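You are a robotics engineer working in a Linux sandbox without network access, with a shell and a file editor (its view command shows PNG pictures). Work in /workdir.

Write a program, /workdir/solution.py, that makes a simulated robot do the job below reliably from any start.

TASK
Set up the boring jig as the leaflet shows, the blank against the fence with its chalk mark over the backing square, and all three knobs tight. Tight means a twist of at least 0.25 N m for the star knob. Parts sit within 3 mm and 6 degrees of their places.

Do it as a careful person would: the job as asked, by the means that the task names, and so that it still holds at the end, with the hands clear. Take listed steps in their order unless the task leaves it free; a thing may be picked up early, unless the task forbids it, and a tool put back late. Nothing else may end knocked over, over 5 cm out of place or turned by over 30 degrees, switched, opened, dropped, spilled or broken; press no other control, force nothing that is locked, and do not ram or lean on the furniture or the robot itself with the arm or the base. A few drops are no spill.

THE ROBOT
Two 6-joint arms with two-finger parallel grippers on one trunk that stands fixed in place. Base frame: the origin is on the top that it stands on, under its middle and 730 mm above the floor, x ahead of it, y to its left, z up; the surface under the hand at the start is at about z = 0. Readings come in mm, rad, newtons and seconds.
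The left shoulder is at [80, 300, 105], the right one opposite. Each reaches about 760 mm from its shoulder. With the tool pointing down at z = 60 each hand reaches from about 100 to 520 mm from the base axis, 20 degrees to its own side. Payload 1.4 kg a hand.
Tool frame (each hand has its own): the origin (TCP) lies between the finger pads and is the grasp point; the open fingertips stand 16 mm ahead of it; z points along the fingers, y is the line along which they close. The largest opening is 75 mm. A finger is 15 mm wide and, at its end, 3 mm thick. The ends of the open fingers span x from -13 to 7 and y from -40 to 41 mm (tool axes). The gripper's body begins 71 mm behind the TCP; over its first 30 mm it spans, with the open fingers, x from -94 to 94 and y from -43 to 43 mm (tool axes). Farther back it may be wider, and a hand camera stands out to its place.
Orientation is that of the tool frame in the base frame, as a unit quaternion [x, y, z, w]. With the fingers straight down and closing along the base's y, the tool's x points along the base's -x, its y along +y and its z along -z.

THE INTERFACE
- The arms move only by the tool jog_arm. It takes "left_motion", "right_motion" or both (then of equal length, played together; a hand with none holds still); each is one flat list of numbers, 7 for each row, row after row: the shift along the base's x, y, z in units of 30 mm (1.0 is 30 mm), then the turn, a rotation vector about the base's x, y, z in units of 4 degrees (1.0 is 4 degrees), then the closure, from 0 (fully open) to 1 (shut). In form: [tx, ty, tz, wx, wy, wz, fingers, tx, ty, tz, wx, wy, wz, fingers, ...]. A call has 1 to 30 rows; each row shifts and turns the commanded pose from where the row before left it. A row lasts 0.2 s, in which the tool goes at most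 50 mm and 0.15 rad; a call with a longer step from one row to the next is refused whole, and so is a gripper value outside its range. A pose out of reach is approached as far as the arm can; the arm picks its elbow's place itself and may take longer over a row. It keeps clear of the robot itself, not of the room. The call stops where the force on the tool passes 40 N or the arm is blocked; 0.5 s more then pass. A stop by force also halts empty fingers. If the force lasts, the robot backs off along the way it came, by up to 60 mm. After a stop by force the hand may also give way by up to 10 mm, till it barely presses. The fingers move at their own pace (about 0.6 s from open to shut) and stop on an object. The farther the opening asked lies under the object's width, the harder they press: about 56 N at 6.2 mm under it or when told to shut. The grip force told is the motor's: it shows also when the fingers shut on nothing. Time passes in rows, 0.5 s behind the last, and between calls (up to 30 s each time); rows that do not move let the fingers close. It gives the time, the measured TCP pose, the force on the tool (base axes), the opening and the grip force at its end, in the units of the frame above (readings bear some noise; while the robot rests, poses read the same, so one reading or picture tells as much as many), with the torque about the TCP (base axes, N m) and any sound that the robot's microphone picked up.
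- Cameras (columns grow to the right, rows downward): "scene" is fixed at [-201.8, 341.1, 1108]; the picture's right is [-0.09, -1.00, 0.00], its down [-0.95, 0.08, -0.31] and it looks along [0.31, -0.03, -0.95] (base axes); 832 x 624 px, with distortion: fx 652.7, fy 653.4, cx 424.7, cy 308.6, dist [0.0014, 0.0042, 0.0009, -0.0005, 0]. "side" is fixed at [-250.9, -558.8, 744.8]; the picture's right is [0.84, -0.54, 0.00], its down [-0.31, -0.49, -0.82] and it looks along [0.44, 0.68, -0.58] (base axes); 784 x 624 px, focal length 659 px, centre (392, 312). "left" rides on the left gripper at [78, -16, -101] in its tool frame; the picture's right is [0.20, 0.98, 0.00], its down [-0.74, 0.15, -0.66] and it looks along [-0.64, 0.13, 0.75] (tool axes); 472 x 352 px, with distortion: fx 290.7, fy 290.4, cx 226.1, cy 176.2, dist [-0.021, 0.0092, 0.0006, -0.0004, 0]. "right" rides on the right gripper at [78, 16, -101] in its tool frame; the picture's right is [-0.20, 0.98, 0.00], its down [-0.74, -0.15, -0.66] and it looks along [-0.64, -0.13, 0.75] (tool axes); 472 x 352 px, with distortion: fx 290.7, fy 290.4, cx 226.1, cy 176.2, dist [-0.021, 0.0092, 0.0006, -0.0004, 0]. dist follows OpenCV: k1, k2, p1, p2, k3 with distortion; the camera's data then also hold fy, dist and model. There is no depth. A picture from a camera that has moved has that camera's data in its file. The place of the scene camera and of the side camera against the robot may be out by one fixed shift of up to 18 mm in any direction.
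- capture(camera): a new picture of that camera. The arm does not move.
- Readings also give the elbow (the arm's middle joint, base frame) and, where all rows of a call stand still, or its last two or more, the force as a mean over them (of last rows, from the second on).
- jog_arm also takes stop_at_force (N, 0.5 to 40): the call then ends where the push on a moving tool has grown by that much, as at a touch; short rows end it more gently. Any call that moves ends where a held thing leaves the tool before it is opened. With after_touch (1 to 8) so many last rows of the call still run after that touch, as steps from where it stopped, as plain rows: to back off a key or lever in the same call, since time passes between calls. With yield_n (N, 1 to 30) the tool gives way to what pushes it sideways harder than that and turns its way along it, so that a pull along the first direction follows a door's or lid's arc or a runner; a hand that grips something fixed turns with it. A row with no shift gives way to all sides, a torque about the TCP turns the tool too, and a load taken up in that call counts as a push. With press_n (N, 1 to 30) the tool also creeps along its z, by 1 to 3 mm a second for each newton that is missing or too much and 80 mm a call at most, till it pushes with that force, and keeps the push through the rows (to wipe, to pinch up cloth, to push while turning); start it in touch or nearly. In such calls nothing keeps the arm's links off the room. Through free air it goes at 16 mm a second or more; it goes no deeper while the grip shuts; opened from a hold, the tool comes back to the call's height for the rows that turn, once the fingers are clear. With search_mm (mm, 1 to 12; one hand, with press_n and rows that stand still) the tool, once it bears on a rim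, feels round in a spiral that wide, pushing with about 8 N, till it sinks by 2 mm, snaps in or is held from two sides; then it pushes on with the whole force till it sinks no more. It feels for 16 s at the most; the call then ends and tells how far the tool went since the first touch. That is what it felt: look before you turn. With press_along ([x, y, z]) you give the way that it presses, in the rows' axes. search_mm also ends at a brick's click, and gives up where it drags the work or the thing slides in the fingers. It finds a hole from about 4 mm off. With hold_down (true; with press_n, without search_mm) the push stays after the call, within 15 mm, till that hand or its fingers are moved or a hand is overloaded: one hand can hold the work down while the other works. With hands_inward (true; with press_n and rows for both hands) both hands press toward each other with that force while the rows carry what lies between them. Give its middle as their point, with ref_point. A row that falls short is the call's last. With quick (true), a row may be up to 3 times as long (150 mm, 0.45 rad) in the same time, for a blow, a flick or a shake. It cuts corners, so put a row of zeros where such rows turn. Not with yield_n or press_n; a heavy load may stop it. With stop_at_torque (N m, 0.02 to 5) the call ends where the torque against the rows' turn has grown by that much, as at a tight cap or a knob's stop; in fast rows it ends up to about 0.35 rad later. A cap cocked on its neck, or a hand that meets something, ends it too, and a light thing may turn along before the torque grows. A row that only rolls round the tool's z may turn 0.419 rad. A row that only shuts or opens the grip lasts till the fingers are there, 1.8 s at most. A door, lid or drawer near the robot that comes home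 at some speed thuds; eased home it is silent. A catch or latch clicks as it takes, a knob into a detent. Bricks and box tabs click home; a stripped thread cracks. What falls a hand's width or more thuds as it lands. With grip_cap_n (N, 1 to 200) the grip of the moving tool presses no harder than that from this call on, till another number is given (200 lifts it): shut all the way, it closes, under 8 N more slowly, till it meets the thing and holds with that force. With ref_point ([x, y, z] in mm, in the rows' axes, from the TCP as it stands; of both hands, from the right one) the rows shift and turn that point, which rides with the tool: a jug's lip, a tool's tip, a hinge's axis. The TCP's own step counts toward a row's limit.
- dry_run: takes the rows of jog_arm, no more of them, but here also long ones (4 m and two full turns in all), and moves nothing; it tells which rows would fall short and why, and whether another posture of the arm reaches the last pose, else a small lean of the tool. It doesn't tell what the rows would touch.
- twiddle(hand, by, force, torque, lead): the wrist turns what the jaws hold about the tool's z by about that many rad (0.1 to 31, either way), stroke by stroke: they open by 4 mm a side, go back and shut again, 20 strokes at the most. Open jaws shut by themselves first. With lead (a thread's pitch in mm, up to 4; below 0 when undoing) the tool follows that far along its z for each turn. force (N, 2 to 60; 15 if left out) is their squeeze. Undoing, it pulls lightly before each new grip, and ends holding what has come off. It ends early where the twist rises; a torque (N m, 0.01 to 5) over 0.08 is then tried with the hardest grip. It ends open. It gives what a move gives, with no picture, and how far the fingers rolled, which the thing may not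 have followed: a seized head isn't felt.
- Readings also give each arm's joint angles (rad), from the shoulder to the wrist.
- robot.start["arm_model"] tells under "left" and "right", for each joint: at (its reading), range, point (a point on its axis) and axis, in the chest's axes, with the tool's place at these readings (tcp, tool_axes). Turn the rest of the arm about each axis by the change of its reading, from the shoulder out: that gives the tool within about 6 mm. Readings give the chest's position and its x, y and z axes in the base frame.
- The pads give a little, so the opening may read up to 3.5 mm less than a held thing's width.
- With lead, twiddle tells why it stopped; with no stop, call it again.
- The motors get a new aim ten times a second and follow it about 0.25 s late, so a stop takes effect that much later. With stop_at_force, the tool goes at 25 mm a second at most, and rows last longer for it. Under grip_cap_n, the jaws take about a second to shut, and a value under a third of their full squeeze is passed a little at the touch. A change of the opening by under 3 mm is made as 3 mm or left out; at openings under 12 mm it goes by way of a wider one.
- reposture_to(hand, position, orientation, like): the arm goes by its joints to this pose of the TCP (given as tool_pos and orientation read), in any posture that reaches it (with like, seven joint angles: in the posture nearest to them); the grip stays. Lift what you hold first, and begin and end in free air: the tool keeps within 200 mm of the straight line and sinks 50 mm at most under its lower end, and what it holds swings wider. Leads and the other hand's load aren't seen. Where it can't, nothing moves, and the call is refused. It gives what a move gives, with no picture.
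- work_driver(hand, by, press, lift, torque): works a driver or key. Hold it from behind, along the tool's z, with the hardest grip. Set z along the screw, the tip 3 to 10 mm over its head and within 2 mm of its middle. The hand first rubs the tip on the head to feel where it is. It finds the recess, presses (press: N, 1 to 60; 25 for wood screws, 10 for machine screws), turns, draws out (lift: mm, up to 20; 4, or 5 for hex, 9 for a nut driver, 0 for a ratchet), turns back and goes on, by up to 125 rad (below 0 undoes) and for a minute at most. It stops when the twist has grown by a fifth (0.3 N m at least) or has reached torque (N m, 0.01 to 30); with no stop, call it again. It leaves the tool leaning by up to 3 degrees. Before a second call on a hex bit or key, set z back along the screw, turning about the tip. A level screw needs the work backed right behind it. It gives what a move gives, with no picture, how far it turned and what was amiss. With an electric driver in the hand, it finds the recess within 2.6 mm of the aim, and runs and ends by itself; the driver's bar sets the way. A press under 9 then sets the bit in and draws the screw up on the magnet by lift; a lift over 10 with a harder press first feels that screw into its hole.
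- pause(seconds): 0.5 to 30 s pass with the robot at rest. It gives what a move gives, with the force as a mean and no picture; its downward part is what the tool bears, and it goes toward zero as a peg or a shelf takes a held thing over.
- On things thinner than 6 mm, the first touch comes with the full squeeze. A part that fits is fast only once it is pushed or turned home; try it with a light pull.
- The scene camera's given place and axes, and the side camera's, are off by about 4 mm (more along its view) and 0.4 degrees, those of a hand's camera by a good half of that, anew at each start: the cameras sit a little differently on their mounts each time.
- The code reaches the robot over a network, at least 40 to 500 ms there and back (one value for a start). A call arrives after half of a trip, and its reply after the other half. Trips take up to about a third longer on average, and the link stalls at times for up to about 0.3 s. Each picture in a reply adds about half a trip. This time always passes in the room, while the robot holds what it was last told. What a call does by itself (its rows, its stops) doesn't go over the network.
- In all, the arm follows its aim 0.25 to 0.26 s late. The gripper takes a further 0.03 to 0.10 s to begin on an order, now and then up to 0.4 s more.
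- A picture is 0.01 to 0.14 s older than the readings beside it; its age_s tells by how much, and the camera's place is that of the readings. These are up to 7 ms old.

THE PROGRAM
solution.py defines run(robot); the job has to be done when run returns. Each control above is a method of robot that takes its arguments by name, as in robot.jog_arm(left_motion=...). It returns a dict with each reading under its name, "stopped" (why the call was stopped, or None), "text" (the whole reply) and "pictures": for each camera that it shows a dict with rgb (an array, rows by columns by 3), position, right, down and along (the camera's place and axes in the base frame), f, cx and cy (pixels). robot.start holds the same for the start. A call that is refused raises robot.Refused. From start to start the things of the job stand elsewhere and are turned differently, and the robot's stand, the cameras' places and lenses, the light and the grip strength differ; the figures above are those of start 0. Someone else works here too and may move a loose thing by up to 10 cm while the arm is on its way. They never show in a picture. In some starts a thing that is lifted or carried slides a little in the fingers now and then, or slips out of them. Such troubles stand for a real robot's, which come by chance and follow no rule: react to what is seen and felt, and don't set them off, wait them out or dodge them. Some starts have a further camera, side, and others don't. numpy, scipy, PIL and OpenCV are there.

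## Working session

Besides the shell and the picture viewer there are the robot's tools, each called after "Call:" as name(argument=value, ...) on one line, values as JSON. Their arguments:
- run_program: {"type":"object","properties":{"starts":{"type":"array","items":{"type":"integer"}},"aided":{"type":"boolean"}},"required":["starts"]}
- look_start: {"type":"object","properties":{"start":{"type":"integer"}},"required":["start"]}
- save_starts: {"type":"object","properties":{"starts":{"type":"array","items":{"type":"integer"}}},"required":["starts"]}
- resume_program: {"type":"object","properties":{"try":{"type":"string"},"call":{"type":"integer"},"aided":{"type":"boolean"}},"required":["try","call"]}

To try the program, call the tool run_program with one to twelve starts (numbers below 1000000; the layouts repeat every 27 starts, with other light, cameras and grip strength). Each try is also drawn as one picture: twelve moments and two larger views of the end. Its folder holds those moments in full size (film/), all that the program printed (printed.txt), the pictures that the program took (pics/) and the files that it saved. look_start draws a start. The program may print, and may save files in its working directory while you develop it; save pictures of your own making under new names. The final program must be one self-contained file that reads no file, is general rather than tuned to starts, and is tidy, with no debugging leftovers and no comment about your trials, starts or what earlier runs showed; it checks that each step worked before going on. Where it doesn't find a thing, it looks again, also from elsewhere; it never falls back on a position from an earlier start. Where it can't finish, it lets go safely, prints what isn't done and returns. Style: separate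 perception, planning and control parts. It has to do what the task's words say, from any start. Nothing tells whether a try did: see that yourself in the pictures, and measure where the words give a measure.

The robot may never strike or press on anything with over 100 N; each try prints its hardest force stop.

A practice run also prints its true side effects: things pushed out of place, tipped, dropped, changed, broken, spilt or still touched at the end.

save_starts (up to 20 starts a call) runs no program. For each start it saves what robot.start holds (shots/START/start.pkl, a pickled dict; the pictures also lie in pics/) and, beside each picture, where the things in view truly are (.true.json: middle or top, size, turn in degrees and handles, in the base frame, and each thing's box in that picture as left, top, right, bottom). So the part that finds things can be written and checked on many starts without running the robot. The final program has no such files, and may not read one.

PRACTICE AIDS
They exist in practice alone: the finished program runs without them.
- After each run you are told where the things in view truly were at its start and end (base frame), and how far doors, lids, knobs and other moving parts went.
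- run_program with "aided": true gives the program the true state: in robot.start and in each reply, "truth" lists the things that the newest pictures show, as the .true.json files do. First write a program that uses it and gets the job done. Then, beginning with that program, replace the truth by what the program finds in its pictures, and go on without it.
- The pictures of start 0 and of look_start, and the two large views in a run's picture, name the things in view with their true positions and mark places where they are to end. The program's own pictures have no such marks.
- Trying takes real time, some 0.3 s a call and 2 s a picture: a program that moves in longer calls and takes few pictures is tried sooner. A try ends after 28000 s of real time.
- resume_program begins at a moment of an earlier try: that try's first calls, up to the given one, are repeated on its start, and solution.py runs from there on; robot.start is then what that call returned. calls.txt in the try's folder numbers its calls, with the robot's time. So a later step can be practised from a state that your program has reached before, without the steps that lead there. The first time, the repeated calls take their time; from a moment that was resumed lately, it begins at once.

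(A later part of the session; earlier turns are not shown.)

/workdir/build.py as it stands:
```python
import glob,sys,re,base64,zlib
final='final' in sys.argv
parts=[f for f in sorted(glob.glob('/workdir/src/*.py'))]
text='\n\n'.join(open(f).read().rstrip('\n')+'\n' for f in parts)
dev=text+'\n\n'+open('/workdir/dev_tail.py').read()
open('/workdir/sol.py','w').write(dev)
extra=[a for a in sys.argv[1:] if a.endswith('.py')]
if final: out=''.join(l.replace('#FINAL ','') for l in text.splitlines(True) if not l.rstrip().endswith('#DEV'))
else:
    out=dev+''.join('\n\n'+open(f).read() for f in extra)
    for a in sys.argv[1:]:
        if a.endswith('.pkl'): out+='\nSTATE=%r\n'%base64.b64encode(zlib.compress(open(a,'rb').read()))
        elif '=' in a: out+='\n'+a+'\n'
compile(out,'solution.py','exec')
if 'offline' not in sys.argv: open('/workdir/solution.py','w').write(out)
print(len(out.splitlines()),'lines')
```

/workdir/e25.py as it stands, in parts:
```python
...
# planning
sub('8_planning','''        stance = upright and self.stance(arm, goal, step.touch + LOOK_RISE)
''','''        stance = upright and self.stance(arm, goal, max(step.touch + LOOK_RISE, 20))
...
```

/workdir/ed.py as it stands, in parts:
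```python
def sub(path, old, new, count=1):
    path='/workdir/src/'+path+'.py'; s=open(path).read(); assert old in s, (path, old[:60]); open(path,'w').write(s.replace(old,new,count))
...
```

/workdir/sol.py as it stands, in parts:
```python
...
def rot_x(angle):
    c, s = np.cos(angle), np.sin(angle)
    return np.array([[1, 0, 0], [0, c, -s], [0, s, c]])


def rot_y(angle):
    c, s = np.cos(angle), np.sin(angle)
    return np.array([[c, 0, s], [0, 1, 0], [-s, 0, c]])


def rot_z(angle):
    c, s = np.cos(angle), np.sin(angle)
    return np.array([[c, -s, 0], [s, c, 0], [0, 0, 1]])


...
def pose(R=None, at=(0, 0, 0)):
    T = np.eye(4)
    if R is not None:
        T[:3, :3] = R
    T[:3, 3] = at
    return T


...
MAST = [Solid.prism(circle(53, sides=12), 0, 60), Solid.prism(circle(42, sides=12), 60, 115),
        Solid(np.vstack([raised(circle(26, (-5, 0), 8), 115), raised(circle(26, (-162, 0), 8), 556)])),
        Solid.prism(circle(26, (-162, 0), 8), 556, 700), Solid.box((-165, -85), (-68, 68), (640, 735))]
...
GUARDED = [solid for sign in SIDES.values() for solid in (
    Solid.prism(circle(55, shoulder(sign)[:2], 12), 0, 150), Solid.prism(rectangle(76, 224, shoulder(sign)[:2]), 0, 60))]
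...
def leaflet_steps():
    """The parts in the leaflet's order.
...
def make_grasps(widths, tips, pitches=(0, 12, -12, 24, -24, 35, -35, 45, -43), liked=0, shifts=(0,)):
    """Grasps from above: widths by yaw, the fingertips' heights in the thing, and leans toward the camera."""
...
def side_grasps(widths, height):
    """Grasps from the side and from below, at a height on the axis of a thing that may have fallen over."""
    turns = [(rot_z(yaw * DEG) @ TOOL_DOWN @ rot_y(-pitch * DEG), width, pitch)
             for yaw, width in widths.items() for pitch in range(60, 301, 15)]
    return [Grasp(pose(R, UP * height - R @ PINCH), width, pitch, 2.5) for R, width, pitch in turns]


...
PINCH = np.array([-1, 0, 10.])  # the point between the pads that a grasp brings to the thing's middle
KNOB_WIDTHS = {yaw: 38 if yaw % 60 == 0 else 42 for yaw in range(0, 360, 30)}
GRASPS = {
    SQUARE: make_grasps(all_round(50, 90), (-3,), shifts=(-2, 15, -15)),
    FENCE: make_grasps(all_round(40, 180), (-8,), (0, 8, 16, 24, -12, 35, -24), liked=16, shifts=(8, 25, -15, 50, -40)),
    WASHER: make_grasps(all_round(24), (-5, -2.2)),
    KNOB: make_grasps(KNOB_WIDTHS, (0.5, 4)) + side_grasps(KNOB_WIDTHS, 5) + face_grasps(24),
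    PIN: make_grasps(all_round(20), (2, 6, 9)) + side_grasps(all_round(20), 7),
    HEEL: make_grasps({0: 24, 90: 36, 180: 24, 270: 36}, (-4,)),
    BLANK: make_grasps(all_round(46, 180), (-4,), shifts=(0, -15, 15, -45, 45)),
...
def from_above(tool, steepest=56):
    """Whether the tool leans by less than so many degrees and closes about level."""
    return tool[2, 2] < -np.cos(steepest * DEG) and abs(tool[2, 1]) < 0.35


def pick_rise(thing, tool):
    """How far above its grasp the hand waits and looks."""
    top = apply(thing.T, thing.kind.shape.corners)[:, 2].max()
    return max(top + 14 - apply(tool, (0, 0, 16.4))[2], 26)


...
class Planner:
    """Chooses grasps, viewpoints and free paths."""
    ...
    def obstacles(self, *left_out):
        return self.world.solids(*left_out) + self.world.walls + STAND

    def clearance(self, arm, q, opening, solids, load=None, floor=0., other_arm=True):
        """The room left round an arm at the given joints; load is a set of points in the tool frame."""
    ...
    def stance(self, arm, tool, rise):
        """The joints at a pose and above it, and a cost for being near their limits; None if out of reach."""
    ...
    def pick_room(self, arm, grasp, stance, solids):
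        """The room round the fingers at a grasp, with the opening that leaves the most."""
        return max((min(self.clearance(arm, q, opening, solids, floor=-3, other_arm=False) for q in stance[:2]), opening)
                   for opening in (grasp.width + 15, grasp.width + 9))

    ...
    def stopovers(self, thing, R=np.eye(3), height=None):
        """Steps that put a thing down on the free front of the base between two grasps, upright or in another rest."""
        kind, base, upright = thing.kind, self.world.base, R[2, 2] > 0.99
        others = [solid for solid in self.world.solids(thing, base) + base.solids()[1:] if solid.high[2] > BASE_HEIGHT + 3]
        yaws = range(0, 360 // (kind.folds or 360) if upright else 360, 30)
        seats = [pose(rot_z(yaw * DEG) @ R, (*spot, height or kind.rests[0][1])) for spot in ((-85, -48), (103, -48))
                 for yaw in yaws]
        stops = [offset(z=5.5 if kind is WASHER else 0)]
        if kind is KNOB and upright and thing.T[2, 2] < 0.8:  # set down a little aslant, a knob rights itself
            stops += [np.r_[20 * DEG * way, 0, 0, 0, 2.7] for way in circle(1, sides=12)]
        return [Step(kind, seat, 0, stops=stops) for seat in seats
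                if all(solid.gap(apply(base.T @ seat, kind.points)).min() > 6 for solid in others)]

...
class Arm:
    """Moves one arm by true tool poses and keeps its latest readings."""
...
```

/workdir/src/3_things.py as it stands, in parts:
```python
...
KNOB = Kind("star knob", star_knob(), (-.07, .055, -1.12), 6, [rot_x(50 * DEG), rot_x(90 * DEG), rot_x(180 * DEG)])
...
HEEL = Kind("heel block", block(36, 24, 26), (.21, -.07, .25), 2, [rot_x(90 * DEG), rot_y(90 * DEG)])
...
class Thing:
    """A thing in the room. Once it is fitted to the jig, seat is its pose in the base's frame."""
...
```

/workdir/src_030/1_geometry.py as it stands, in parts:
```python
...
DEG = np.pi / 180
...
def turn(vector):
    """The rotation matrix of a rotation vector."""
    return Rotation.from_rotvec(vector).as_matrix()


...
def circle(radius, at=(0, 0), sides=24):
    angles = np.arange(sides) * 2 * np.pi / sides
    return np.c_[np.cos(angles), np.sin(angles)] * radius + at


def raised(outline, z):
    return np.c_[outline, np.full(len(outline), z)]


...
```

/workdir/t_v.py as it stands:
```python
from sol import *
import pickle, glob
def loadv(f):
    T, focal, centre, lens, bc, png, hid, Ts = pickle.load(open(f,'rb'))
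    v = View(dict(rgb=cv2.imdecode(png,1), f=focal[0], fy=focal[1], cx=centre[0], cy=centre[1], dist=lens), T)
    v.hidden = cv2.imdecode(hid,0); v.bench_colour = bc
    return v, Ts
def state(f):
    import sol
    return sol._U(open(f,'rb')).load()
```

```bash
cd /workdir; cat src/A_skills.py
```

```text
# ======================================================================================
# Control: going and looking
# ======================================================================================

class Scout:
    """Moves the arms through free air and looks at things."""

    def __init__(self, robot):
        self.robot = robot
        self.world = World()
        self.arms = [Arm(robot, side) for side in SIDES]
        self.eyes = Eyes(robot, self.arms, self.world)
        self.planner = Planner(self.arms, self.world)
        for arm in self.arms:
            arm.model.mount = inverse(arm.read_pose) @ camera_pose(robot.start["pictures"][arm.side])

    def route(self, arm, goal):
        return self.planner.route(arm, goal, max(arm.opening, arm.asked_opening), arm.load_points)

    def go(self, arm, goal):
        """Travels to a joint pose; the other arm makes way if it has to."""
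        path = self.route(arm, goal) if self.planner.apart(arm, goal) > 40 else None
        if path is None:
            self.park(self.planner.other(arm))
            path = self.route(arm, goal)
        if path is None or self.planner.apart(arm, goal) < 15:
            raise Trouble("there is no free way for the arm")
        arm.travel(path)

    def park(self, arm, inward=False):
        """Draws an arm in and swings it as far outward, or inward, as there is room."""
        for goal in self.planner.parking(arm)[::-1 if inward else 1]:
            if np.abs(goal - arm.joints).max() < 0.05:
                return
            path = self.route(arm, goal)
            if path:
                return arm.travel(path)

    def open_wide(self, arm):
        """Opens the fingers fully, after rising as far as it takes for them to have room."""
        if arm.asked_opening < FULL_OPENING:
            arm.lift(self.planner.headroom(arm))
            arm.grip(FULL_OPENING)

    def view_from(self, arm, tool):
        """Takes the open hand to a pose and gives its camera's view."""
        self.open_wide(arm)
        self.go(arm, arm.joints_for(tool))
        return self.eyes.hand_view(arm)

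    def prepare(self, arm):
        """Calibrates an arm before its first work; tells whether that was needed."""
        if arm.model.calibrated:
            return False
        self.open_wide(arm)
        shots = []
        for goal in self.planner.calibration_poses(arm):
            with contextlib.suppress(Trouble):
                self.go(arm, goal)
                shots.append(self.eyes.shot(arm))
        if not shots or not self.eyes.calibrate(arm, shots):
            raise Trouble(f"the {arm.side} hand's camera did not find the base")
        return True

    def views_of(self, point, subject=None):
        """Hand camera views of a point from one viewpoint after another, each unlike those before it."""
        def effort(arm):
            return np.linalg.norm(point[:2] - shoulder(arm.sign)[:2]) + (0 if arm.model.calibrated else 300)

        for arm in sorted(self.arms, key=effort):
            if arm.load is None and effort(arm) < 700 and next(self.planner.viewpoints(arm, point, left_out=[subject]), None):
                self.prepare(arm)
                self.open_wide(arm)
                tried = []
                for _, goal in self.planner.viewpoints(arm, point, left_out=[subject]):
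                    eye = arm.model.tool(goal) @ arm.model.mount
                    if len(tried) < 4 and all(distance(eye, other) > 70 for other in tried):
                        tried.append(eye)
                        with contextlib.suppress(Trouble):
                            self.go(arm, goal)
                            yield self.eyes.hand_view(arm)

    def inspect(self, thing):
        """Looks closely at a loose thing; if no hand's camera gets a view of it, that is left to the hand that comes for it."""
        views = 0
        for view in itertools.islice(self.views_of(thing.T[:3, 3], thing), 2):
            views += 1
            if self.eyes.study(view, thing):
                return
        if views:
            self.world.forget(thing)
            raise Trouble(f"the {thing.kind.name} is not where it was")

    def find_base(self, arm):
        """Seeks the base anew with the fixed cameras."""
        self.park(arm)
        for camera in self.eyes.corrections:
            seen = self.eyes.base_in(self.eyes.fixed_view(camera), self.world.base.T, 130)
            log('  find base', camera, None if seen is None else difference(seen, self.world.base.T))  #DEV
            if seen is not None:
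                return self.world.set_base(levelled(seen, BASE_HEIGHT))
        raise Trouble("the base is not to be seen")

    def check(self, arm, part):
        """Makes sure by sight that a part is in its seat, and gives its pose; else it counts as loose again."""
        doubts = []
        for view in itertools.islice(itertools.chain([self.eyes.hand_view(arm)], self.views_of(part.T[:3, 3], part)), 3):
            seen = self.eyes.seen_at(view, part) if self.eyes.track_base(view) else None
            snap(view, 'check', [(part.kind.shape, part.T)] + ([(part.kind.shape, seen.T)] if seen else []), self.eyes.blockers(part))  #DEV
            if seen and seen.support and in_place(seen.T, part.T, 4.5, 5):
                return seen.T
            doubts += [seen] if seen else []
        if len(doubts) > 1:
            part.T, part.seat = max(doubts, key=lambda seen: seen.support).T, None
            raise Trouble(f"the {part.kind.name} is not in its seat")
        return part.T


# ======================================================================================
# Control: handling things
# ======================================================================================

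# Where to try a part that does not go in at once, round by round:
# shifted along and across the fingers' faces, and turned by so many mm at its ends.
PECKS = (((0, 0, 0), (0, 0, 0), (.9, 0, 0), (-.9, 0, 0)),
         ((0, 0, 0), (0, .9, 0), (0, -.9, 0), (0, 0, 1), (0, 0, -1), (1.7, 0, 0), (-1.7, 0, 0)),
         ((0, 0, 0), (1, 1, 0), (-1, -1, 0), (1, -1, 0), (-1, 1, 0)),
         ((0, 0, 0), (2.6, 0, 0), (-2.6, 0, 0), (0, 1.7, 0), (0, -1.7, 0), (0, 0, 1.8), (0, 0, -1.8)))
PRESS = 7  # how far the soft arm aims beyond what it is to touch


class Hands(Scout):
    """Takes, puts, pushes and screws."""

    # ---- taking

    def come_over(self, arm, thing, tool, rise):
        """Brings the open hand over a tool pose at a thing and looks; gives that pose for where the thing then is."""
        before = thing.T
        self.planner.shunned.append(tool)
        view = self.view_from(arm, shifted(tool, UP * rise))
        if thing.seat is not None:
            if not self.eyes.track_base(view):
                self.find_base(arm)
                raise Trouble("the base does not show clearly")
        elif not self.eyes.study(view, thing):
            raise Trouble(f"the {thing.kind.name} is not under the hand")
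        thing.T = nearest_alike(thing.kind, thing.T, before)
        if not in_place(thing.T, before, 12, 15):
            self.planner.shunned.pop()
            raise Trouble(f"the {thing.kind.name} has moved")
        return thing.T @ inverse(before) @ tool

    def come_down(self, arm, tool, rise, opening):
        """Lowers the fingers to a tool pose."""
        arm.grip(opening)
        arm.settle(shifted(tool, UP * rise * 0.6), 1)
        arm.creep(tool)
        if distance(arm.tool, tool) > 3.5:
            arm.glide(shifted(tool, UP * rise))
            raise Trouble("the fingers met something on their way down")

    def take(self, thing, plan):
        arm, grasp = plan.arm, plan.grasp
        rise = pick_rise(thing, thing.T @ grasp.T)
        tool = self.come_over(arm, thing, thing.T @ grasp.T, rise)
        self.come_down(arm, tool, rise, plan.opening)
        held = inverse(arm.tool) @ thing.T
        arm.grip(0)
        log('    gripped', arm.opening, grasp.width, arm.reply[arm.side + '_grip_force'])  #DEV
        if not -6.5 < arm.opening - grasp.width < 4.5:
            self.withdraw(arm, plan.opening, rise)
            raise Trouble(f"the fingers did not close on the {thing.kind.name}")
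        self.planner.shunned.pop()
        self.world.forget(thing)
        arm.hold(thing, shifted(held, (0, inverse(grasp.T)[1, 3] - held[1, 3], 0)))
        arm.glide(shifted(tool, UP * rise))

    def withdraw(self, arm, opening, rise):
        """Opens a little, rises clear and opens fully."""
        arm.grip(opening)
        arm.lift(rise)
        self.open_wide(arm)

    # ---- putting

    def goal(self, plan, nudge=offset()):
        """The tool pose that brings the held thing to its stop, or to an offset from that."""
        base = self.world.base.T
        return base @ nudged(plan.stop, nudge) @ inverse(plan.arm.held)

    def sight(self, plan, closely):
        """Looks at the base and, if closely, at how the thing lies in the fingers; tells whether the base showed."""
        arm = plan.arm
        kind, view = arm.load.kind, self.eyes.hand_view(arm)
        arm.load.T = arm.tool @ arm.held
        found = not plan.step.touch or self.eyes.track_base(view, arm.load.solids())
        if closely:
            fit = self.eyes.in_hand(view, arm)
            held = nearest_alike(kind, inverse(arm.tool) @ fit.T, arm.held)
            if fit.support > 0.3 and self.planner.still_fits(plan, held):
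                arm.held = held
        snap(view, 'sight' if found else 'lost', [(kind.shape, arm.tool @ arm.held), (BASE.shape, self.world.base.T)], self.world.fitted())  #DEV
        return found

    def hover(self, plan):
        """Brings the held thing over its place and looks, anew if the place turns out to be elsewhere."""
        arm, rise = plan.arm, UP * (plan.depth + LOOK_RISE)
        for _ in range(3):
            above = shifted(self.goal(plan), rise)
            if not in_place(arm.tool, above, 8, 8):
                self.go(arm, arm.joints_for(above))
            checkpoint(self, plan=plan)  #DEV
            if not self.sight(plan, closely=True):
                self.find_base(arm)
            elif distance(shifted(self.goal(plan), rise), above) < 14:
                return
        raise Trouble(f"the place of the {arm.load.kind.name} does not show clearly")

    def above_touch(self, plan):
        """How far the held thing is above the height at which it can first touch."""
        return (plan.arm.tool - self.goal(plan))[2, 3] - plan.depth

    def take_as_touching(self, plan):
        """Moves the held thing along the camera's line of sight, which pictures leave open, so that it just touches."""
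        arm = plan.arm
        ray = arm.tool[:3, :3] @ (arm.model.mount - arm.held)[:3, 3]
        arm.held = inverse(arm.tool) @ shifted(arm.tool @ arm.held, -ray * (self.above_touch(plan) + 0.2) / ray[2])

    def gauge(self, plan):
        """Sets the held thing down just beside its place, to learn by touch how it lies in the fingers."""
        arm, goal = plan.arm, self.goal(plan)
        beside = shifted(goal, UP * plan.depth + goal[:3, 1] * np.copysign(6, -goal[:3, 1] @ self.world.base.T[:3, 1]))
        arm.ease(shifted(beside, UP * 6))
        for press in (PRESS - 1, PRESS + 4):
            arm.ease(shifted(beside, -UP * press), 4)
            log('    gauge', (arm.tool - beside)[:3, 3], arm.force)  #DEV
            if self.above_touch(plan) > 3 - press:
                self.take_as_touching(plan)
                break
        arm.glide(shifted(arm.tool, UP * 5))

    def enter(self, plan, spots, gauged):
        """Pecks at one spot after another until the held thing sinks in or its thread takes; tells whether it did."""
        arm = plan.arm
        for i, spot in enumerate(spots):
            def touch():
                goal = self.goal(plan, offset(yaw=spot[2] / plan.step.kind.shape.radius / DEG))
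                return shifted(goal, spot[0] * np.cross(goal[:3, 1], UP) + spot[1] * goal[:3, 1] + UP * plan.depth)

            arm.settle(shifted(touch(), UP * 3.5), 0.6 if i else 1.5)
            if not i:
                self.sight(plan, closely=False)
                if np.abs(arm.tool - touch())[:2, 3].max() > 0.5:
                    arm.settle(shifted(touch(), UP * 3.5), 0.6)
            arm.ease(shifted(touch(), -UP * PRESS), 4)
            log('    peck', spot, (arm.tool - touch())[:3, 3], arm.force)  #DEV
            if gauged and self.above_touch(plan) > 0.6:
                self.take_as_touching(plan)
            elif self.above_touch(plan) > 3:  # it has slid down in the fingers
                arm.held = inverse(arm.tool) @ shifted(arm.tool @ arm.held, -UP * self.above_touch(plan))
                return False
            elif plan.step.kind is KNOB:
                arm.play(arm.aims(swung(shifted(touch(), -UP * 4), (self.world.base.T @ plan.stop)[:3, 3], angle)
                                  for angle in np.linspace(0, plan.step.onward[-1][2], 13)[1:]), stop_at_torque=0.35)
                if not arm.lifts_freely():
                    return True
                continue
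            elif self.above_touch(plan) < -min(2.5, plan.step.touch - plan.step.leeway):
                return True
            arm.glide(shifted(arm.tool, UP * 4))
        return False

    def lower(self, plan):
        """Lowers a thing that has entered its place; tells whether it came near enough to its seat."""
        arm, goal = plan.arm, self.goal(plan)
        for _ in range(int(plan.depth / 8) + 3):
            before = (arm.tool - goal)[2, 3]
            if before < 0.6:
                break
            arm.ease(shifted(goal, UP * max(before - 9, -3)), 4)
            log('    lower', (arm.tool - goal)[:3, 3], arm.force)  #DEV
            if before - (arm.tool - goal)[2, 3] < min(2.5, 0.25 * before):
                break
        return self.above_touch(plan) + plan.step.touch < plan.step.leeway

    def let_go(self, arm, seat=None):
        """Leaves the held thing where it is, fitted at a seat or else loose."""
        thing, arm.load = arm.load, None
        thing.T, thing.seat = arm.tool @ arm.held if seat is None else self.world.base.T @ seat, seat
        self.world.things.append(thing)
        arm.lift(0.5)
        self.withdraw(arm, max(arm.width + 1.5, arm.opening + 1.5) + RELEASE, pick_rise(thing, arm.tool))

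    def lay_down(self, plan):
        """Sets the held thing down loose at the plan's stop."""
        thing = plan.arm.load
        self.hover(plan)
        self.lower(plan)
        if self.above_touch(plan) > 9:
            self.planner.shunned.append(self.goal(plan))
            raise Trouble(f"the {thing.kind.name} does not come down")
        self.let_go(plan.arm)
        thing.T = pose((self.world.base.T @ plan.step.seat)[:3, :3], thing.T[:3, 3])

    def put(self, plan):
        """Brings the held thing to its seat, a knob onto the start of its thread, and lets go."""
        arm, step, kind = plan.arm, plan.step, plan.step.kind
        gauged = kind.shape.radius < 60
        self.planner.shunned.append(self.goal(plan))
        for spots in PECKS:
            self.hover(plan)
            if gauged:
                self.gauge(plan)
            if self.enter(plan, spots, gauged) and (kind is KNOB or self.lower(plan)):
                break
            arm.lift(LOOK_RISE - self.above_touch(plan))
        else:
            raise Trouble(f"the {kind.name} does not go into its place")
        self.planner.shunned.pop()
        if kind is KNOB:  # under a twist, the fingers come to lie on two lobes each
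            closing = self.world.base.T[:3, :3].T @ arm.tool[:3, 1]
            yaw = np.arctan2(-closing[0], closing[1]) + (30 * DEG if arm.opening > 39 else 0)
            return self.let_go(arm, pose(rot_z(yaw), plan.stop[:3, 3]))
        last = offset()
        for last in step.onward:
            arm.glide(self.goal(plan, last), 2.5)
            log('    onward', difference(arm.tool, self.goal(plan, last))[3:], arm.force)  #DEV
        if kind is PIN:  # pushed outward, the pins leave the blank the most room
            arm.ease(self.goal(plan, offset(x=2.5 * np.sign(plan.stop[0, 3]), z=self.above_touch(plan) + plan.depth)))
        end = nudged(plan.stop, last)
        self.let_go(arm, shifted(end, UP * (step.seat - end)[2, 3]))

    def free_hand(self, plan):
        """After a trouble: lays down what the hand still holds, or notes about where it fell."""
        arm, thing = plan.arm, plan.arm.load
        with contextlib.suppress(Trouble):
            arm.width = arm.opening
            if arm.opening > 1 and arm.lifts_freely():
                arm.lift(np.clip(LOOK_RISE - self.above_touch(plan), 0, 55))
                return self.lay_down(self.planner.way_back(plan))
        if arm.load:
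            with contextlib.suppress(Trouble):
                at = (arm.tool @ arm.held)[:3, 3]
                fall = apply(arm.tool @ arm.held, thing.kind.points)[:, 2].min() - self.world.floors(at)[0]
                if arm.opening > 1:
                    arm.glide(shifted(arm.tool, -UP * (fall + 2)), stop_at_force=10)
                else:
                    arm.held = inverse(arm.tool) @ shifted(arm.tool @ arm.held, -UP * fall)
            self.let_go(arm)

    def carry(self, thing, plan, to_seat):
        """Takes a thing and puts it in its seat or lays it down; come what may, the hand ends empty."""
        try:
            self.take(thing, plan)
            self.put(plan) if to_seat else self.lay_down(plan)
        finally:
            if plan.arm.load:
                log('FREE HAND', plan.arm.opening, repr(sys.exc_info()[1]))  #DEV
                self.free_hand(plan)

    # ---- pushing and screwing

    def push(self, thing, push, home=False):
        """Pushes a thing with shut fingers; if it is to go home, the aim goes on until they are past its way's end."""
        arm, before = push.arm, thing.T
        start = self.come_over(arm, thing, push.start, PUSH_RISE)
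        shift = (thing.T @ inverse(before))[:3, :3] @ push.shift
        ahead = unit(shift)
        end = shifted(start, shift + PUSH_GAP * ahead)
        try:
            self.come_down(arm, start, PUSH_RISE, 0)
            arm.glide(shifted(end, ahead * 6 * home), 3)
            log('    pushed', (arm.tool - end)[:3, 3] @ ahead, arm.force)  #DEV
            for beyond in (7, 10, 13) if home else ():
                if (arm.tool - end)[:3, 3] @ ahead < 1.5:
                    arm.ease(shifted(end, ahead * beyond), 4)
                    log('    pushed', (arm.tool - end)[:3, 3] @ ahead, arm.force)  #DEV
            thing.T = shifted(thing.T, shift)
            self.planner.shunned.pop()
            arm.glide(shifted(arm.tool, -ahead * 7))
            arm.lift(PUSH_RISE)
        finally:
            self.open_wide(arm)

    def push_home(self, part, seat):
        """Pushes a part on the base against the fence, again if a gap still shows."""
        for _ in range(3):
            shift = self.world.base.T[:3, 1] * max((seat - part.seat)[1, 3], 1)
            while True:
                push = self.planner.push(part, shift, asides=(0, 10, 20))
                if push is None:
                    raise Trouble(f"the fingers have no room to push the {part.kind.name}")
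                if not self.prepare(push.arm):
                    break
            self.push(part, push, home=True)
            part.seat, part.T = seat, self.world.base.T @ seat
            seen = self.check(push.arm, part)
            gap = (seat - inverse(self.world.base.T) @ seen)[1, 3]
            log('  gap', gap)  #DEV
            if gap < 1.5:
                return
            part.seat = shifted(seat, (0, -gap, 0))
            part.T = self.world.base.T @ part.seat

    def tighten(self, knob, seat):
        """Runs a knob that is on its thread down to the seat and tightens it."""
        while True:
            wrench = self.planner.wrench(knob)
            if wrench is None:
                raise Trouble("the wrist has no room to turn the star knob")
            arm, grasp, span = wrench
            if not self.prepare(arm):
                break
        log(' wrench', arm.side, grasp.pitch, np.degrees(span))  #DEV
        rise = pick_rise(knob, knob.T @ grasp.T)
        tool = self.come_over(arm, knob, knob.T @ grasp.T, rise)
        self.come_down(arm, tool, rise, KNOB_OPENING)
        screwing = Screwing(arm, tool, knob.T[:3, 3], span, (knob.seat - seat)[2, 3])
        try:
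            screwing.finish()
        finally:
            knob.seat = nudged(knob.seat, offset(z=-screwing.sunk(screwing.turned), yaw=screwing.angle / DEG))
            knob.T = self.world.base.T @ knob.seat
            self.withdraw(arm, KNOB_OPENING, rise)


class Screwing:
    """Turns a knob down its stud stroke by stroke; angles count from the pose in which it is first gripped."""
    LOBE = 60 * DEG
    TIGHT = 0.6  # N m as read; the wrist's own friction makes up about 0.15 of it

    def __init__(self, arm, tool, centre, span, length):
        self.arm, self.tool, self.centre, self.length = arm, tool, centre, length
        self.low, self.high = span
        self.angle = self.turned = 0.

    def sunk(self, turned):
        return min(turned / (2 * np.pi) * THREAD_PITCH, self.length)

    def swing(self, angle, holding, **options):
        """Turns the hand to an angle; tells whether it got there."""
        steps = np.linspace(0, angle - self.angle, int(abs(angle - self.angle) / 0.135) + 2)[1:]
        poses = [shifted(swung(self.tool, self.centre, self.angle + step), -UP * self.sunk(self.turned - holding * step))
                 for step in steps]
        done = self.arm.play(self.arm.aims(poses), **options)
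        if not done:
            angle += turn_of(self.arm.tool[:3, :3] @ poses[-1][:3, :3].T)[2]
            angle += 2 * np.pi * (angle < self.low - 0.2)
        self.turned += holding * (self.angle - angle)
        self.angle = angle
        log('    swing', done, np.degrees(angle), self.turned / 2 / np.pi, (self.arm.tool - self.tool)[:3, 3], self.arm.torque[2], self.arm.opening)  #DEV
        return done

    def grip(self):
        """Goes back by whole lobes as far as the wrist can, and grips."""
        self.arm.grip(KNOB_OPENING)
        lobes = (self.high - self.angle + 0.02) // self.LOBE
        if lobes > 0 and not self.swing(self.angle + lobes * self.LOBE, False):
            raise Trouble("the hand was stopped on its way round the star knob")
        if distance(self.arm.aim, self.arm.read_pose) > 7:
            self.arm.rest()
            self.swing(self.angle, False)
        self.arm.grip(0)
        if not 33 < self.arm.opening < 44:
            raise Trouble("the fingers did not close on the star knob")

    def finish(self):
        """Runs the knob down in long strokes until the twist rises, then tightens it in short steps."""
        self.grip()
        snug, twists = False, [0.]
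        while self.turned < 2 * np.pi * (self.length / THREAD_PITCH + 3):
            if self.angle - self.low < 9 * DEG:
                self.grip()
            if snug:
                self.swing(self.angle - 7 * DEG, True)
                twists.append(self.arm.torque[2])
                if twists[-1] > self.TIGHT and twists[-2] > 0.7 * self.TIGHT:
                    return self.swing(self.angle + 4 * DEG, True)
                snug = len(twists) < 6 or max(twists[-3:]) > 0.3
            else:
                snug, twists = not self.swing(self.low, True, stop_at_torque=0.3), [0.]
        raise Trouble("the star knob does not get tight")
```

```bash
cd /workdir; cat src/B_job.py src/9_arm.py
```

```text
# ======================================================================================
# Control: the job
# ======================================================================================

class Job:
    """Works through the leaflet."""
    ATTEMPTS = 7
    SPOTS = ((-190, 0), (-190, -170), (-190, 170), (0, 260), (190, 260), (160, 0), (0, 0), (0, -280), (160, -280),
             (-190, -340), (-190, 340), (0, 420))  # about the base

    def __init__(self, robot):
        self.hands = Hands(robot)
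        self.world, self.eyes, self.planner = self.hands.world, self.hands.eyes, self.hands.planner
        self.steps = leaflet_steps()
        self.parts = {}  # by step, the part that was last brought to it
        self.done = 0

    def first_views(self):
        """The views of the fixed cameras that show the base; if none does, the arms are moved out of their way."""
        eyes, world = self.eyes, self.world
        for inward in (None, False, True):
            for arm in self.hands.arms if inward is not None else ():
                self.hands.park(arm, inward)
            views = []
            for camera in eyes.fixed_cameras:
                view = eyes.fixed_view(camera, self.hands.robot.start["pictures"][camera] if inward is None else None)
                seen = eyes.base_in(view, world.base and world.base.T)
                if seen is not None:
                    if world.base is None:
                        world.set_base(levelled(seen, BASE_HEIGHT))
                    eyes.register(camera, view, seen)
                    views.append(view)
            if views:
                return views
        raise Trouble("the base is not to be seen")

    def survey(self):
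        """Finds the base, the leaflet and all parts, and calibrates the nearer arm."""
        eyes, world = self.eyes, self.world
        views = self.first_views()
        eyes.find_leaflet(views)
        for view in views:
            eyes.scan(view, eyes.missing())
        arm = min(self.hands.arms, key=lambda arm: np.linalg.norm(shoulder(arm.sign) - world.base.T[:3, 3] - (0, 60, 0)))
        self.persist(self.hands.prepare, arm)
        for view, _, _ in itertools.islice(self.outlooks(), len(views)):
            eyes.scan(view, STOCK)
        self.search([kind for kind in STOCK if kind is not HOLDER])
        log('survey', [(t.kind.name[-5:], *t.T[:3, 3].astype(int).tolist(), round(float(t.merit), 2)) for t in world.things], [k.name for k in eyes.missing()])  #DEV

    def outlooks(self):
        """Views in which to seek, as (view, middle, radius).

        The fixed cameras come first. Then the hands look at what was glimpsed, at what no view has shown yet, and all round.
        """
        base, blind = self.world.base.T[:3, 3], self.world.bare_places()
        for inward in (False, True):
            for arm in self.hands.arms:
                if abs(shoulder(arm.sign)[1] - base[1]) < 520:
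                    with contextlib.suppress(Trouble):
                        self.hands.park(arm, inward)
            for camera in self.eyes.corrections:
                view = self.eyes.fixed_view(camera)
                blind = self.eyes.unseen(view, blind)
                yield view, None, (310, 480)
        hints = self.eyes.hints()
        spots = [base + (*spot, -BASE_HEIGHT) for spot in self.SPOTS]
        for looks in itertools.count():
            crowding = (np.linalg.norm(blind[:, None] - blind, axis=2) < 70).sum(1)
            if not hints and len(blind) and looks < 14:
                place = blind[crowding.argmax()]
            elif hints or spots:
                place = (hints or spots).pop(0)
            else:
                return
            blind = blind[np.linalg.norm(blind - place, axis=1) > 40]
            with contextlib.suppress(Trouble):
                for view in itertools.islice(self.hands.views_of(place), 1):
                    near = np.abs(blind - place).max(1) < 130
                    blind = np.vstack([blind[~near], self.eyes.unseen(view, blind[near])])
                    yield view, place, 150

    def search(self, kinds):
        """Looks from one place after another until none of the kinds is missing."""
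        def lacking():
            return [kind for kind in self.eyes.missing() if kind in kinds]

        self.eyes.glimpses.clear()
        for view, middle, radius in self.outlooks() if lacking() else ():
            self.eyes.scan(view, self.eyes.missing(), middle, radius)
            self.eyes.scan(view, lacking(), middle, radius, thorough=True)
            snap(view, 'search', [(t.kind.shape, t.T) for t in self.world.things])  #DEV
            log('  search', [kind.name for kind in lacking()])  #DEV
            if not lacking():
                return

    def choose(self, kind):
        """The loose thing of a kind that promises the least trouble."""
        if not self.world.loose(kind):
            self.search([kind])
        if not self.world.loose(kind):
            raise Trouble(f"no {kind.name} is to be seen")
        thing = max(self.world.loose(kind), key=lambda thing: thing.T[2, 2] + thing.merit / 10 - 0.4 * thing.attempts)
        thing.attempts += 1
        return thing

    def bring(self, step):
        """Takes a part to its seat, by way of pushes and stopovers if one grasp does not do; gives the arm that did it."""
        hands = self.hands
        thing = self.parts[step] = self.choose(step.kind)
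        for _ in range(8):
            hands.inspect(thing)
            move = self.planner.next_move(thing, step) or self.planner.haul(thing)
            if move is None:
                raise Trouble(f"no grasp reaches the {step.kind.name}")
            log(' plan', move.arm.side, *((move.grasp.pitch, move.cost, move.opening, move.step is step, move.depth, move.stop[:3, 3]) if isinstance(move, Plan) else ('haul', move.shift)))  #DEV
            if hands.prepare(move.arm):
                continue
            if isinstance(move, Push):
                hands.push(thing, move)
                continue
            hands.carry(thing, move, to_seat=move.step is step)
            if thing.seat is not None:
                return move.arm
        raise Trouble(f"the {step.kind.name} does not get to its place")

    def fit(self, step):
        """Does what is left of a step, and checks it by the twist of a knob or else by sight."""
        part = self.parts.get(step)
        if step.kind is BLANK and part and part.seat is None and in_place(part.T, self.world.base.T @ step.seat, 14, 8):
            part.seat = inverse(self.world.base.T) @ levelled(part.T, BASE_HEIGHT + step.seat[2, 3])
        arm = self.bring(step) if part is None or part.seat is None else self.planner.nearest_arm(part)
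        part = self.parts[step]
        if step.kind is KNOB:
            self.hands.tighten(part, step.seat)
        elif step.kind is BLANK:
            self.hands.push_home(part, step.seat)
        else:
            self.hands.check(arm, part)

    def persist(self, action, subject):
        """Does something, anew after a trouble."""
        for attempts_left in reversed(range(self.ATTEMPTS)):
            try:
                return action(subject)
            except Trouble as trouble:
                log('TROUBLE', trouble)  #DEV
                if not attempts_left:
                    raise
                print(f"Trying again: {trouble}.")

    def work(self):
        if self.world.base is None:  #DEV
            self.survey()  #DEV
        #FINAL self.survey()
        for step in self.steps[self.done:]:
            if self.done in (SKIP(self) if callable(SKIP) else SKIP):  #DEV
                self.done += 1  #DEV
                continue  #DEV
            checkpoint(self.hands, done=self.done)  #DEV
            log('STEP', step.name)  #DEV
            self.planner.shunned.clear()
            self.persist(self.fit, step)
            self.done += 1

    def clear_hands(self):
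        for arm in self.hands.arms:
            with contextlib.suppress(Trouble):
                self.hands.open_wide(arm)
                if arm.model.calibrated:
                    self.hands.park(arm)


def run(robot):
    job = Job(robot)
    try:
        job.work()
        print("The jig is set up.")
    except Trouble as trouble:
        print(f"Stopped: {trouble}. Not done: {', '.join(step.name for step in job.steps[job.done:])}.")
    finally:
        job.clear_hands()
# ======================================================================================
# Control: one arm
# ======================================================================================

class Trouble(Exception):
    """A step did not work out; it may be tried again."""


class OutOfReach(Trouble):
    """The arm cannot get to a pose."""


class Arm:
    """Moves one arm by true tool poses and keeps its latest readings."""
    SHAKE = np.array([.6, .5, -.5, .5, .5, .5]) * DEG
    MOST_TRIM = np.array([1.2, 1.4, 1.4, 1.4, 1.2, 2]) * DEG

    def __init__(self, robot, side):
        self.robot, self.side, self.sign = robot, side, SIDES[side]
        self.model = ArmModel(self.sign)
        self.slack, self.swing = 0., robot.start[side + "_joint angles"][0]
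        self.read(robot.start)
        self.aim = self.read_pose
        self.trim, self.lessons = np.zeros(6), 0
        self.asked_opening = FULL_OPENING
        self.load, self.held, self.width = None, None, 0.

    def read(self, reply):
        """Takes in a reply; the tool's position refines the joint angles, which come coarsely rounded."""
        self.posture = [float(angle) for angle in reply[self.side + "_joint angles"]]
        q = np.delete(self.posture, 2)
        slopes = position_slopes(q, self.sign)
        miss = reply[self.side + "_tool_pos"] - link_frames(q, self.sign)[6][:3, 3]
        q = q + slopes.T @ np.linalg.solve(slopes @ slopes.T + 1e4 * np.eye(3), miss)
        self.read_pose = link_frames(q, self.sign)[6]
        play = self.model.SWING_PLAY
        self.slack, self.swing = np.clip(self.slack - (q[0] - self.swing), -play, play), q[0]
        self.joints = q + np.r_[self.slack, np.zeros(5)]
        self.opening = reply[self.side + "_opening"]
        self.force = np.array(reply[self.side + "_contact_force"])
        self.torque = np.array(reply[self.side + "_torque"])
        self.reply = reply  #DEV

    @property
    def tool(self):
        return self.model.tool(self.joints)

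    @property
    def load_points(self):
        """Points on the held thing in the tool frame, or None."""
        return self.load and apply(self.held, self.load.kind.points)

    def hold(self, thing, T):
        """Notes that the fingers have closed on a thing, which lies at T in the tool frame."""
        self.load, self.held, self.width = thing, T, self.opening

    @property
    def aim_joints(self):
        q = solve_joints(self.aim, self.sign)
        return self.joints if q is None else q

    def joints_for(self, T):
        q = self.model.joints_for(T)
        if q is None:
            raise OutOfReach("a pose is out of reach")
        return q

    def rows(self, path, opening):
        """The motion argument that leads from the present aim through joint poses, and the aim that it ends at."""
        rows, aim = [], self.aim
        for q in path:
            T = link_frames(q, self.sign)[6]
            step, aim = difference(T, aim), T
            rows += [*step[3:] / 30, *step[:3] / (4 * DEG), 1 - opening / FULL_OPENING]
        return {self.side + "_motion": [float(value) for value in rows]}, aim

    def may_reach(self, above, q, opening):
        """Asks the robot whether its guard lets the arm come down to a pose."""
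        over = np.r_[above[0], 0, 1.6, 1.45, np.pi / 2, above[5]]
        path = np.vstack([np.linspace(self.aim_joints, over, 5)[1:], np.linspace(over, above, 4)[1:],
                          np.linspace(above, q + (q - above) * 0.1, 3)[1:]])
        answer = self.robot.dry_run(**self.rows(path, opening)[0])
        log('    dry run', answer["text"][:90])  #DEV
        return f" {len(path)} (" not in answer["text"]

    def play(self, path, **options):
        """Sends the arm through joint poses, one to a row; tells whether it ran to the end."""
        for first in range(0, len(path), 30):
            part, start = path[first:first + 30], self.aim_joints
            motion, aim = self.rows(part, self.asked_opening)
            try:
                reply = self.robot.jog_arm(**motion, **options)
            except self.robot.Refused as refusal:
                raise Trouble(f"a move was refused ({refusal})") from refusal
            self.read(reply)
            done = not reply["stopped"] and distance(aim, self.read_pose) < 25
            if done:
                self.aim = aim
            elif "measured one" in (reply["stopped"] or ""):
                self.aim = self.read_pose
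            else:  # the aim has stayed on the path, as far along it as the arm got
                trail = np.vstack([np.linspace(a, b, 10) for a, b in zip([start, *part], part)])
                q = min(trail, key=lambda q: np.linalg.norm(q - self.trim - self.joints))
                self.aim = link_frames(q, self.sign)[6]
            if not done: log('   stopped:', reply["stopped"], distance(aim, self.read_pose), self.force)  #DEV
            if self.load and self.opening < self.width - 6:
                raise Trouble(f"the {self.load.kind.name} has slipped")
            if not done:
                return False
        return True

    def arrive(self, path):
        """Plays a path and ends it with a fading shake, so that friction and play leave the joints at their aims."""
        done = self.play(path[:-1] + [path[-1] + self.SHAKE * (-1) ** k * (1 - k / 6) for k in range(7)])
        self.slack, self.joints = 0., np.r_[self.swing, self.joints[1:]]
        return done

    def travel(self, waypoints):
        """Moves through joint waypoints in free air."""
        path, start = [], self.aim_joints
        for q in waypoints:
            q = q + self.trim
            probes = [link_frames(start + (q - start) * k / 8, self.sign)[6] for k in range(9)]
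            steps = np.array([difference(b, a) for a, b in zip(probes, probes[1:])])
            longest = max(np.linalg.norm(steps[:, 3:], axis=1).max() / 34,
                          np.linalg.norm(steps[:, :3], axis=1).max() / 0.115)
            path += list(np.linspace(start, q, int(8 * longest) + 2)[1:])
            start = q
        if not self.arrive(path):
            self.rest()
            raise Trouble("the arm was stopped on its way")
        log('    travel', len(path), (self.aim - self.read_pose)[:3, 3])  #DEV
        self.lessons = 0
        self.learn(waypoints[-1])

    def learn(self, goal):
        """Trims the aims by what the joints are short of a goal in free air, more warily each time.

        More than sag and friction can account for means that the robot's aim is no longer the one noted here.
        """
        change = (goal - self.joints) * max(1 / (self.lessons + 1.6), 0.25)
        self.trim = self.trim + np.clip(change, -0.6 * DEG, 0.6 * DEG)
        self.lessons += 1
        sag = 12 if self.load and self.load.kind is FENCE else 7.5
        if distance(self.aim, self.read_pose) > sag or (np.abs(self.trim) > self.MOST_TRIM).any():
            self.trim, self.lessons = np.zeros(6), 0
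            self.rest()

    def rest(self):
        """Commands the pose that the arm is in, so that the aim is known again."""
        log('   adrift', (self.aim - self.read_pose)[:3, 3], self.force)  #DEV
        self.aim = self.read_pose
        with contextlib.suppress(self.robot.Refused):
            self.read(self.robot.reposture_to(
                hand=self.side, position=self.aim[:3, 3].tolist(), like=self.posture,
                orientation=Rotation.from_matrix(self.aim[:3, :3]).as_quat().tolist()))
            log('   rested', (self.aim - self.read_pose)[:3, 3])  #DEV

    def aims(self, poses):
        return [self.joints_for(T) + self.trim for T in poses]

    def line(self, T, pace):
        """The joint aims along a straight line from where the tool is to T."""
        start = self.tool
        step = difference(T, start)
        count = int(max(np.linalg.norm(step[3:]) / pace, np.linalg.norm(step[:3]) / 0.1)) + 1
        return self.aims(nudged(start, step * k / count) for k in range(1, count + 1))

    def glide(self, T, pace=10., **options):
        """Moves the tool along a straight line; tells whether it ran to the end."""
        return self.play(self.line(T, pace), **options)

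    def lift(self, height, pace=10.):
        """Raises the tool straight by a height; at the end of its reach it leans outward a little, or rises less."""
        outward = np.cross(unit(np.r_[self.tool[:2, 3] - shoulder(self.sign)[:2], 0]), UP)
        for rise, lean in itertools.product(np.arange(height, 0, -2), (0, 0.15 * DEG, 0.35 * DEG)):
            with contextlib.suppress(OutOfReach):
                return self.glide(nudged(self.tool, np.r_[outward * lean, UP] * rise), pace)

    def ease(self, T, pace=10.):
        return self.arrive(self.line(T, pace))

    def settle(self, T, tolerance):
        """Brings the tool to T in free air."""
        for attempt in range(1, 5):
            self.ease(T)
            miss = (T - self.tool)[:3, 3]
            log('    settle', miss, np.degrees(self.trim))  #DEV
            self.learn(self.joints_for(T))
            if self.lessons and (np.linalg.norm(miss * (1, 1, 0.5)) < tolerance or min(attempt, self.lessons) > 1):
                break

    def creep(self, T, tolerance=1.3):
        """Brings the tool to T and makes up what it is short by plain steps, which friction keeps from overshooting."""
        self.ease(T)
        aim = T
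        for _ in range(3):
            miss = (T - self.tool)[:3, 3]
            log('    creep', miss, self.force)  #DEV
            if np.linalg.norm(miss) < tolerance:
                break
            aim = shifted(aim, np.clip(miss, -2.5, 2.5))
            self.play(self.aims([aim]))

    def lifts_freely(self):
        """Pulls upward lightly; tells whether the hand rose, and stops pulling if it did not."""
        before = self.tool
        self.lift(7, 4)
        log('    pull', (self.tool - before)[:3, 3], self.force, self.torque[2], self.opening)  #DEV
        if (self.tool - before)[2, 3] > 2.7:
            return True
        self.glide(before)
        return False

    def grip(self, opening):
        if opening != self.asked_opening:
            self.asked_opening = float(np.clip(opening, 0, FULL_OPENING))
            self.play([self.aim_joints])
```

```bash
cd /workdir; python3 build.py offline; cat > t_h3.py <<'E'
from t_v import *
import time
Arm.may_reach=lambda s,a,q,o: Planner([s],None).clearance(s,q,o,GUARDED+MAST,floor=-100,other_arm=False)>-3
d=state('runs/030_start205/state_0448.pkl'); h=d['hands']; w=h.world; e=h.eyes; pl=h.planner; plan=d['plan']; a=plan.arm
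a.load=None
th=Thing(HEEL,pose(rot_z(.3)@rot_x(np.pi/2),(200,-150,12))); w.things.append(th)
print(w.base.T.round(1), HEEL.rests)
st=leaflet_steps()[8]
print(st.kind is HEEL, [t.kind.name for t in w.things])
for T in (pose(rot_z(.3)@rot_x(np.pi/2),(420,250,12)),pose(rot_z(1.3)@rot_y(np.pi/2),(420,250,18))):
  th.T=T
  near=pl.obstacles()
  for arm in pl.arms:
    for g in GRASPS[HEEL]:
        tool=th.T@g.T
        if from_above(tool):
            s=pl.stance(arm,tool,pick_rise(th,tool))
            print(arm.side,g.pitch,g.width,s is not None, s and pl.pick_room(arm,g,s,near))
E
python3 t_h3.py
```

```text
2871 lines
[[ -0.    1.   -0.  277.6]
 [ -1.   -0.   -0.   49.9]
 [ -0.    0.    1.   38.3]
 [  0.    0.    0.    1. ]] [(array([[1., 0., 0.],
       [0., 1., 0.],
       [0., 0., 1.]]), np.float64(13.0)), (array([[ 1.,  0.,  0.],
       [ 0.,  0., -1.],
       [ 0.,  1.,  0.]]), np.float64(12.0)), (array([[ 0.,  0.,  1.],
       [ 0.,  1.,  0.],
       [-1.,  0.,  0.]]), np.float64(18.0))]
True ['base', 'leaflet', 'knob board', 'blank', 'pin holder', 'clamp bar', 'star knob', 'backing square', 'fence', 'washer', 'washer', 'star knob', 'star knob', 'stop pin', 'stop pin', 'heel block']
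left -35 36 False None
left -43 36 False None
left 35 36 False None
left 45 36 False None
right -35 36 False None
right -43 36 False None
right 35 36 False None
right 45 36 False None
left 35 24 False None
left 45 24 True (np.float64(-6.181671971696915), 39)
left -35 24 False None
left -43 24 False None
right 35 24 False None
right 45 24 False None
right -35 24 False None
right -43 24 False None
```

```bash
cd /workdir; cat > e1.py <<'E'
from ed import *
sub('8_planning',"""KNOB_WIDTHS = {""","""HEEL_WIDTHS = {0: 24, 90: 36, 180: 24, 270: 36}
KNOB_WIDTHS = {""")
sub('8_planning',"make_grasps({0: 24, 90: 36, 180: 24, 270: 36}, (-4,)),","make_grasps(HEEL_WIDTHS, (-4,)) + side_grasps(HEEL_WIDTHS, 0),")
sub('8_planning',"""        if kind is KNOB and upright and thing.T[2, 2] < 0.8:  # set down a little aslant, a knob rights itself
            stops += [np.r_[20 * DEG * way, 0, 0, 0, 2.7] for way in circle(1, sides=12)]
""","""        if kind in (KNOB, HEEL) and upright and thing.T[2, 2] < 0.8:  # set down a little aslant, these right themselves
            for way in raised(circle((20 if kind is KNOB else 27) * DEG, sides=12 if kind is KNOB else 4), 0):
                stops.append(np.r_[way, 0, 0, -(kind.shape.corners @ turn(way)[2]).min() - kind.rests[0][1]])
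""")
E
python3 e1.py; grep -n "def circle" -A6 src/1_geometry.py; grep -n "def raised" -A3 src/1_geometry.py; python3 build.py offline; sed -i 's/(420,250,12)/(300,250,12)/' t_h2.py; python3 t_h2.py
```

```text
95:def circle(radius, at=(0, 0), sides=24):
96-    angles = np.arange(sides) * 2 * np.pi / sides
97-    return np.c_[np.cos(angles), np.sin(angles)] * radius + at
98-
99-
100-def raised(outline, z):
101-    return np.c_[outline, np.full(len(outline), z)]
100:def raised(outline, z):
101-    return np.c_[outline, np.full(len(outline), z)]
102-
103-
2873 lines
True False True
True [[ -0.91   0.     0.42 209.16]
 [  0.42   0.     0.91 -41.01]
 [  0.     1.    -0.    49.28]
 [  0.     0.     0.     1.  ]]
('left', 285, 36, np.float64(6.1), False, np.float64(1.0)) 0.7
('left', 0, 36, np.float64(0.2), True, np.float64(1.0)) 0.1

('right', 60, 36, np.float64(4.2), False, np.float64(1.0)) 0.5
('left', 0, 36, np.float64(0.1), True, np.float64(1.0)) 0.1

('right', 135, 24, np.float64(4.3), False, np.float64(1.0)) 0.4
('left', 0, 36, np.float64(0.1), True, np.float64(1.0)) 0.1

None 0.5
```

```bash
cd /workdir; python3 build.py; cp -r src src_031; ls runs | tail -3
```

```text
2873 lines
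030_start210
030_start212
030_start214
```

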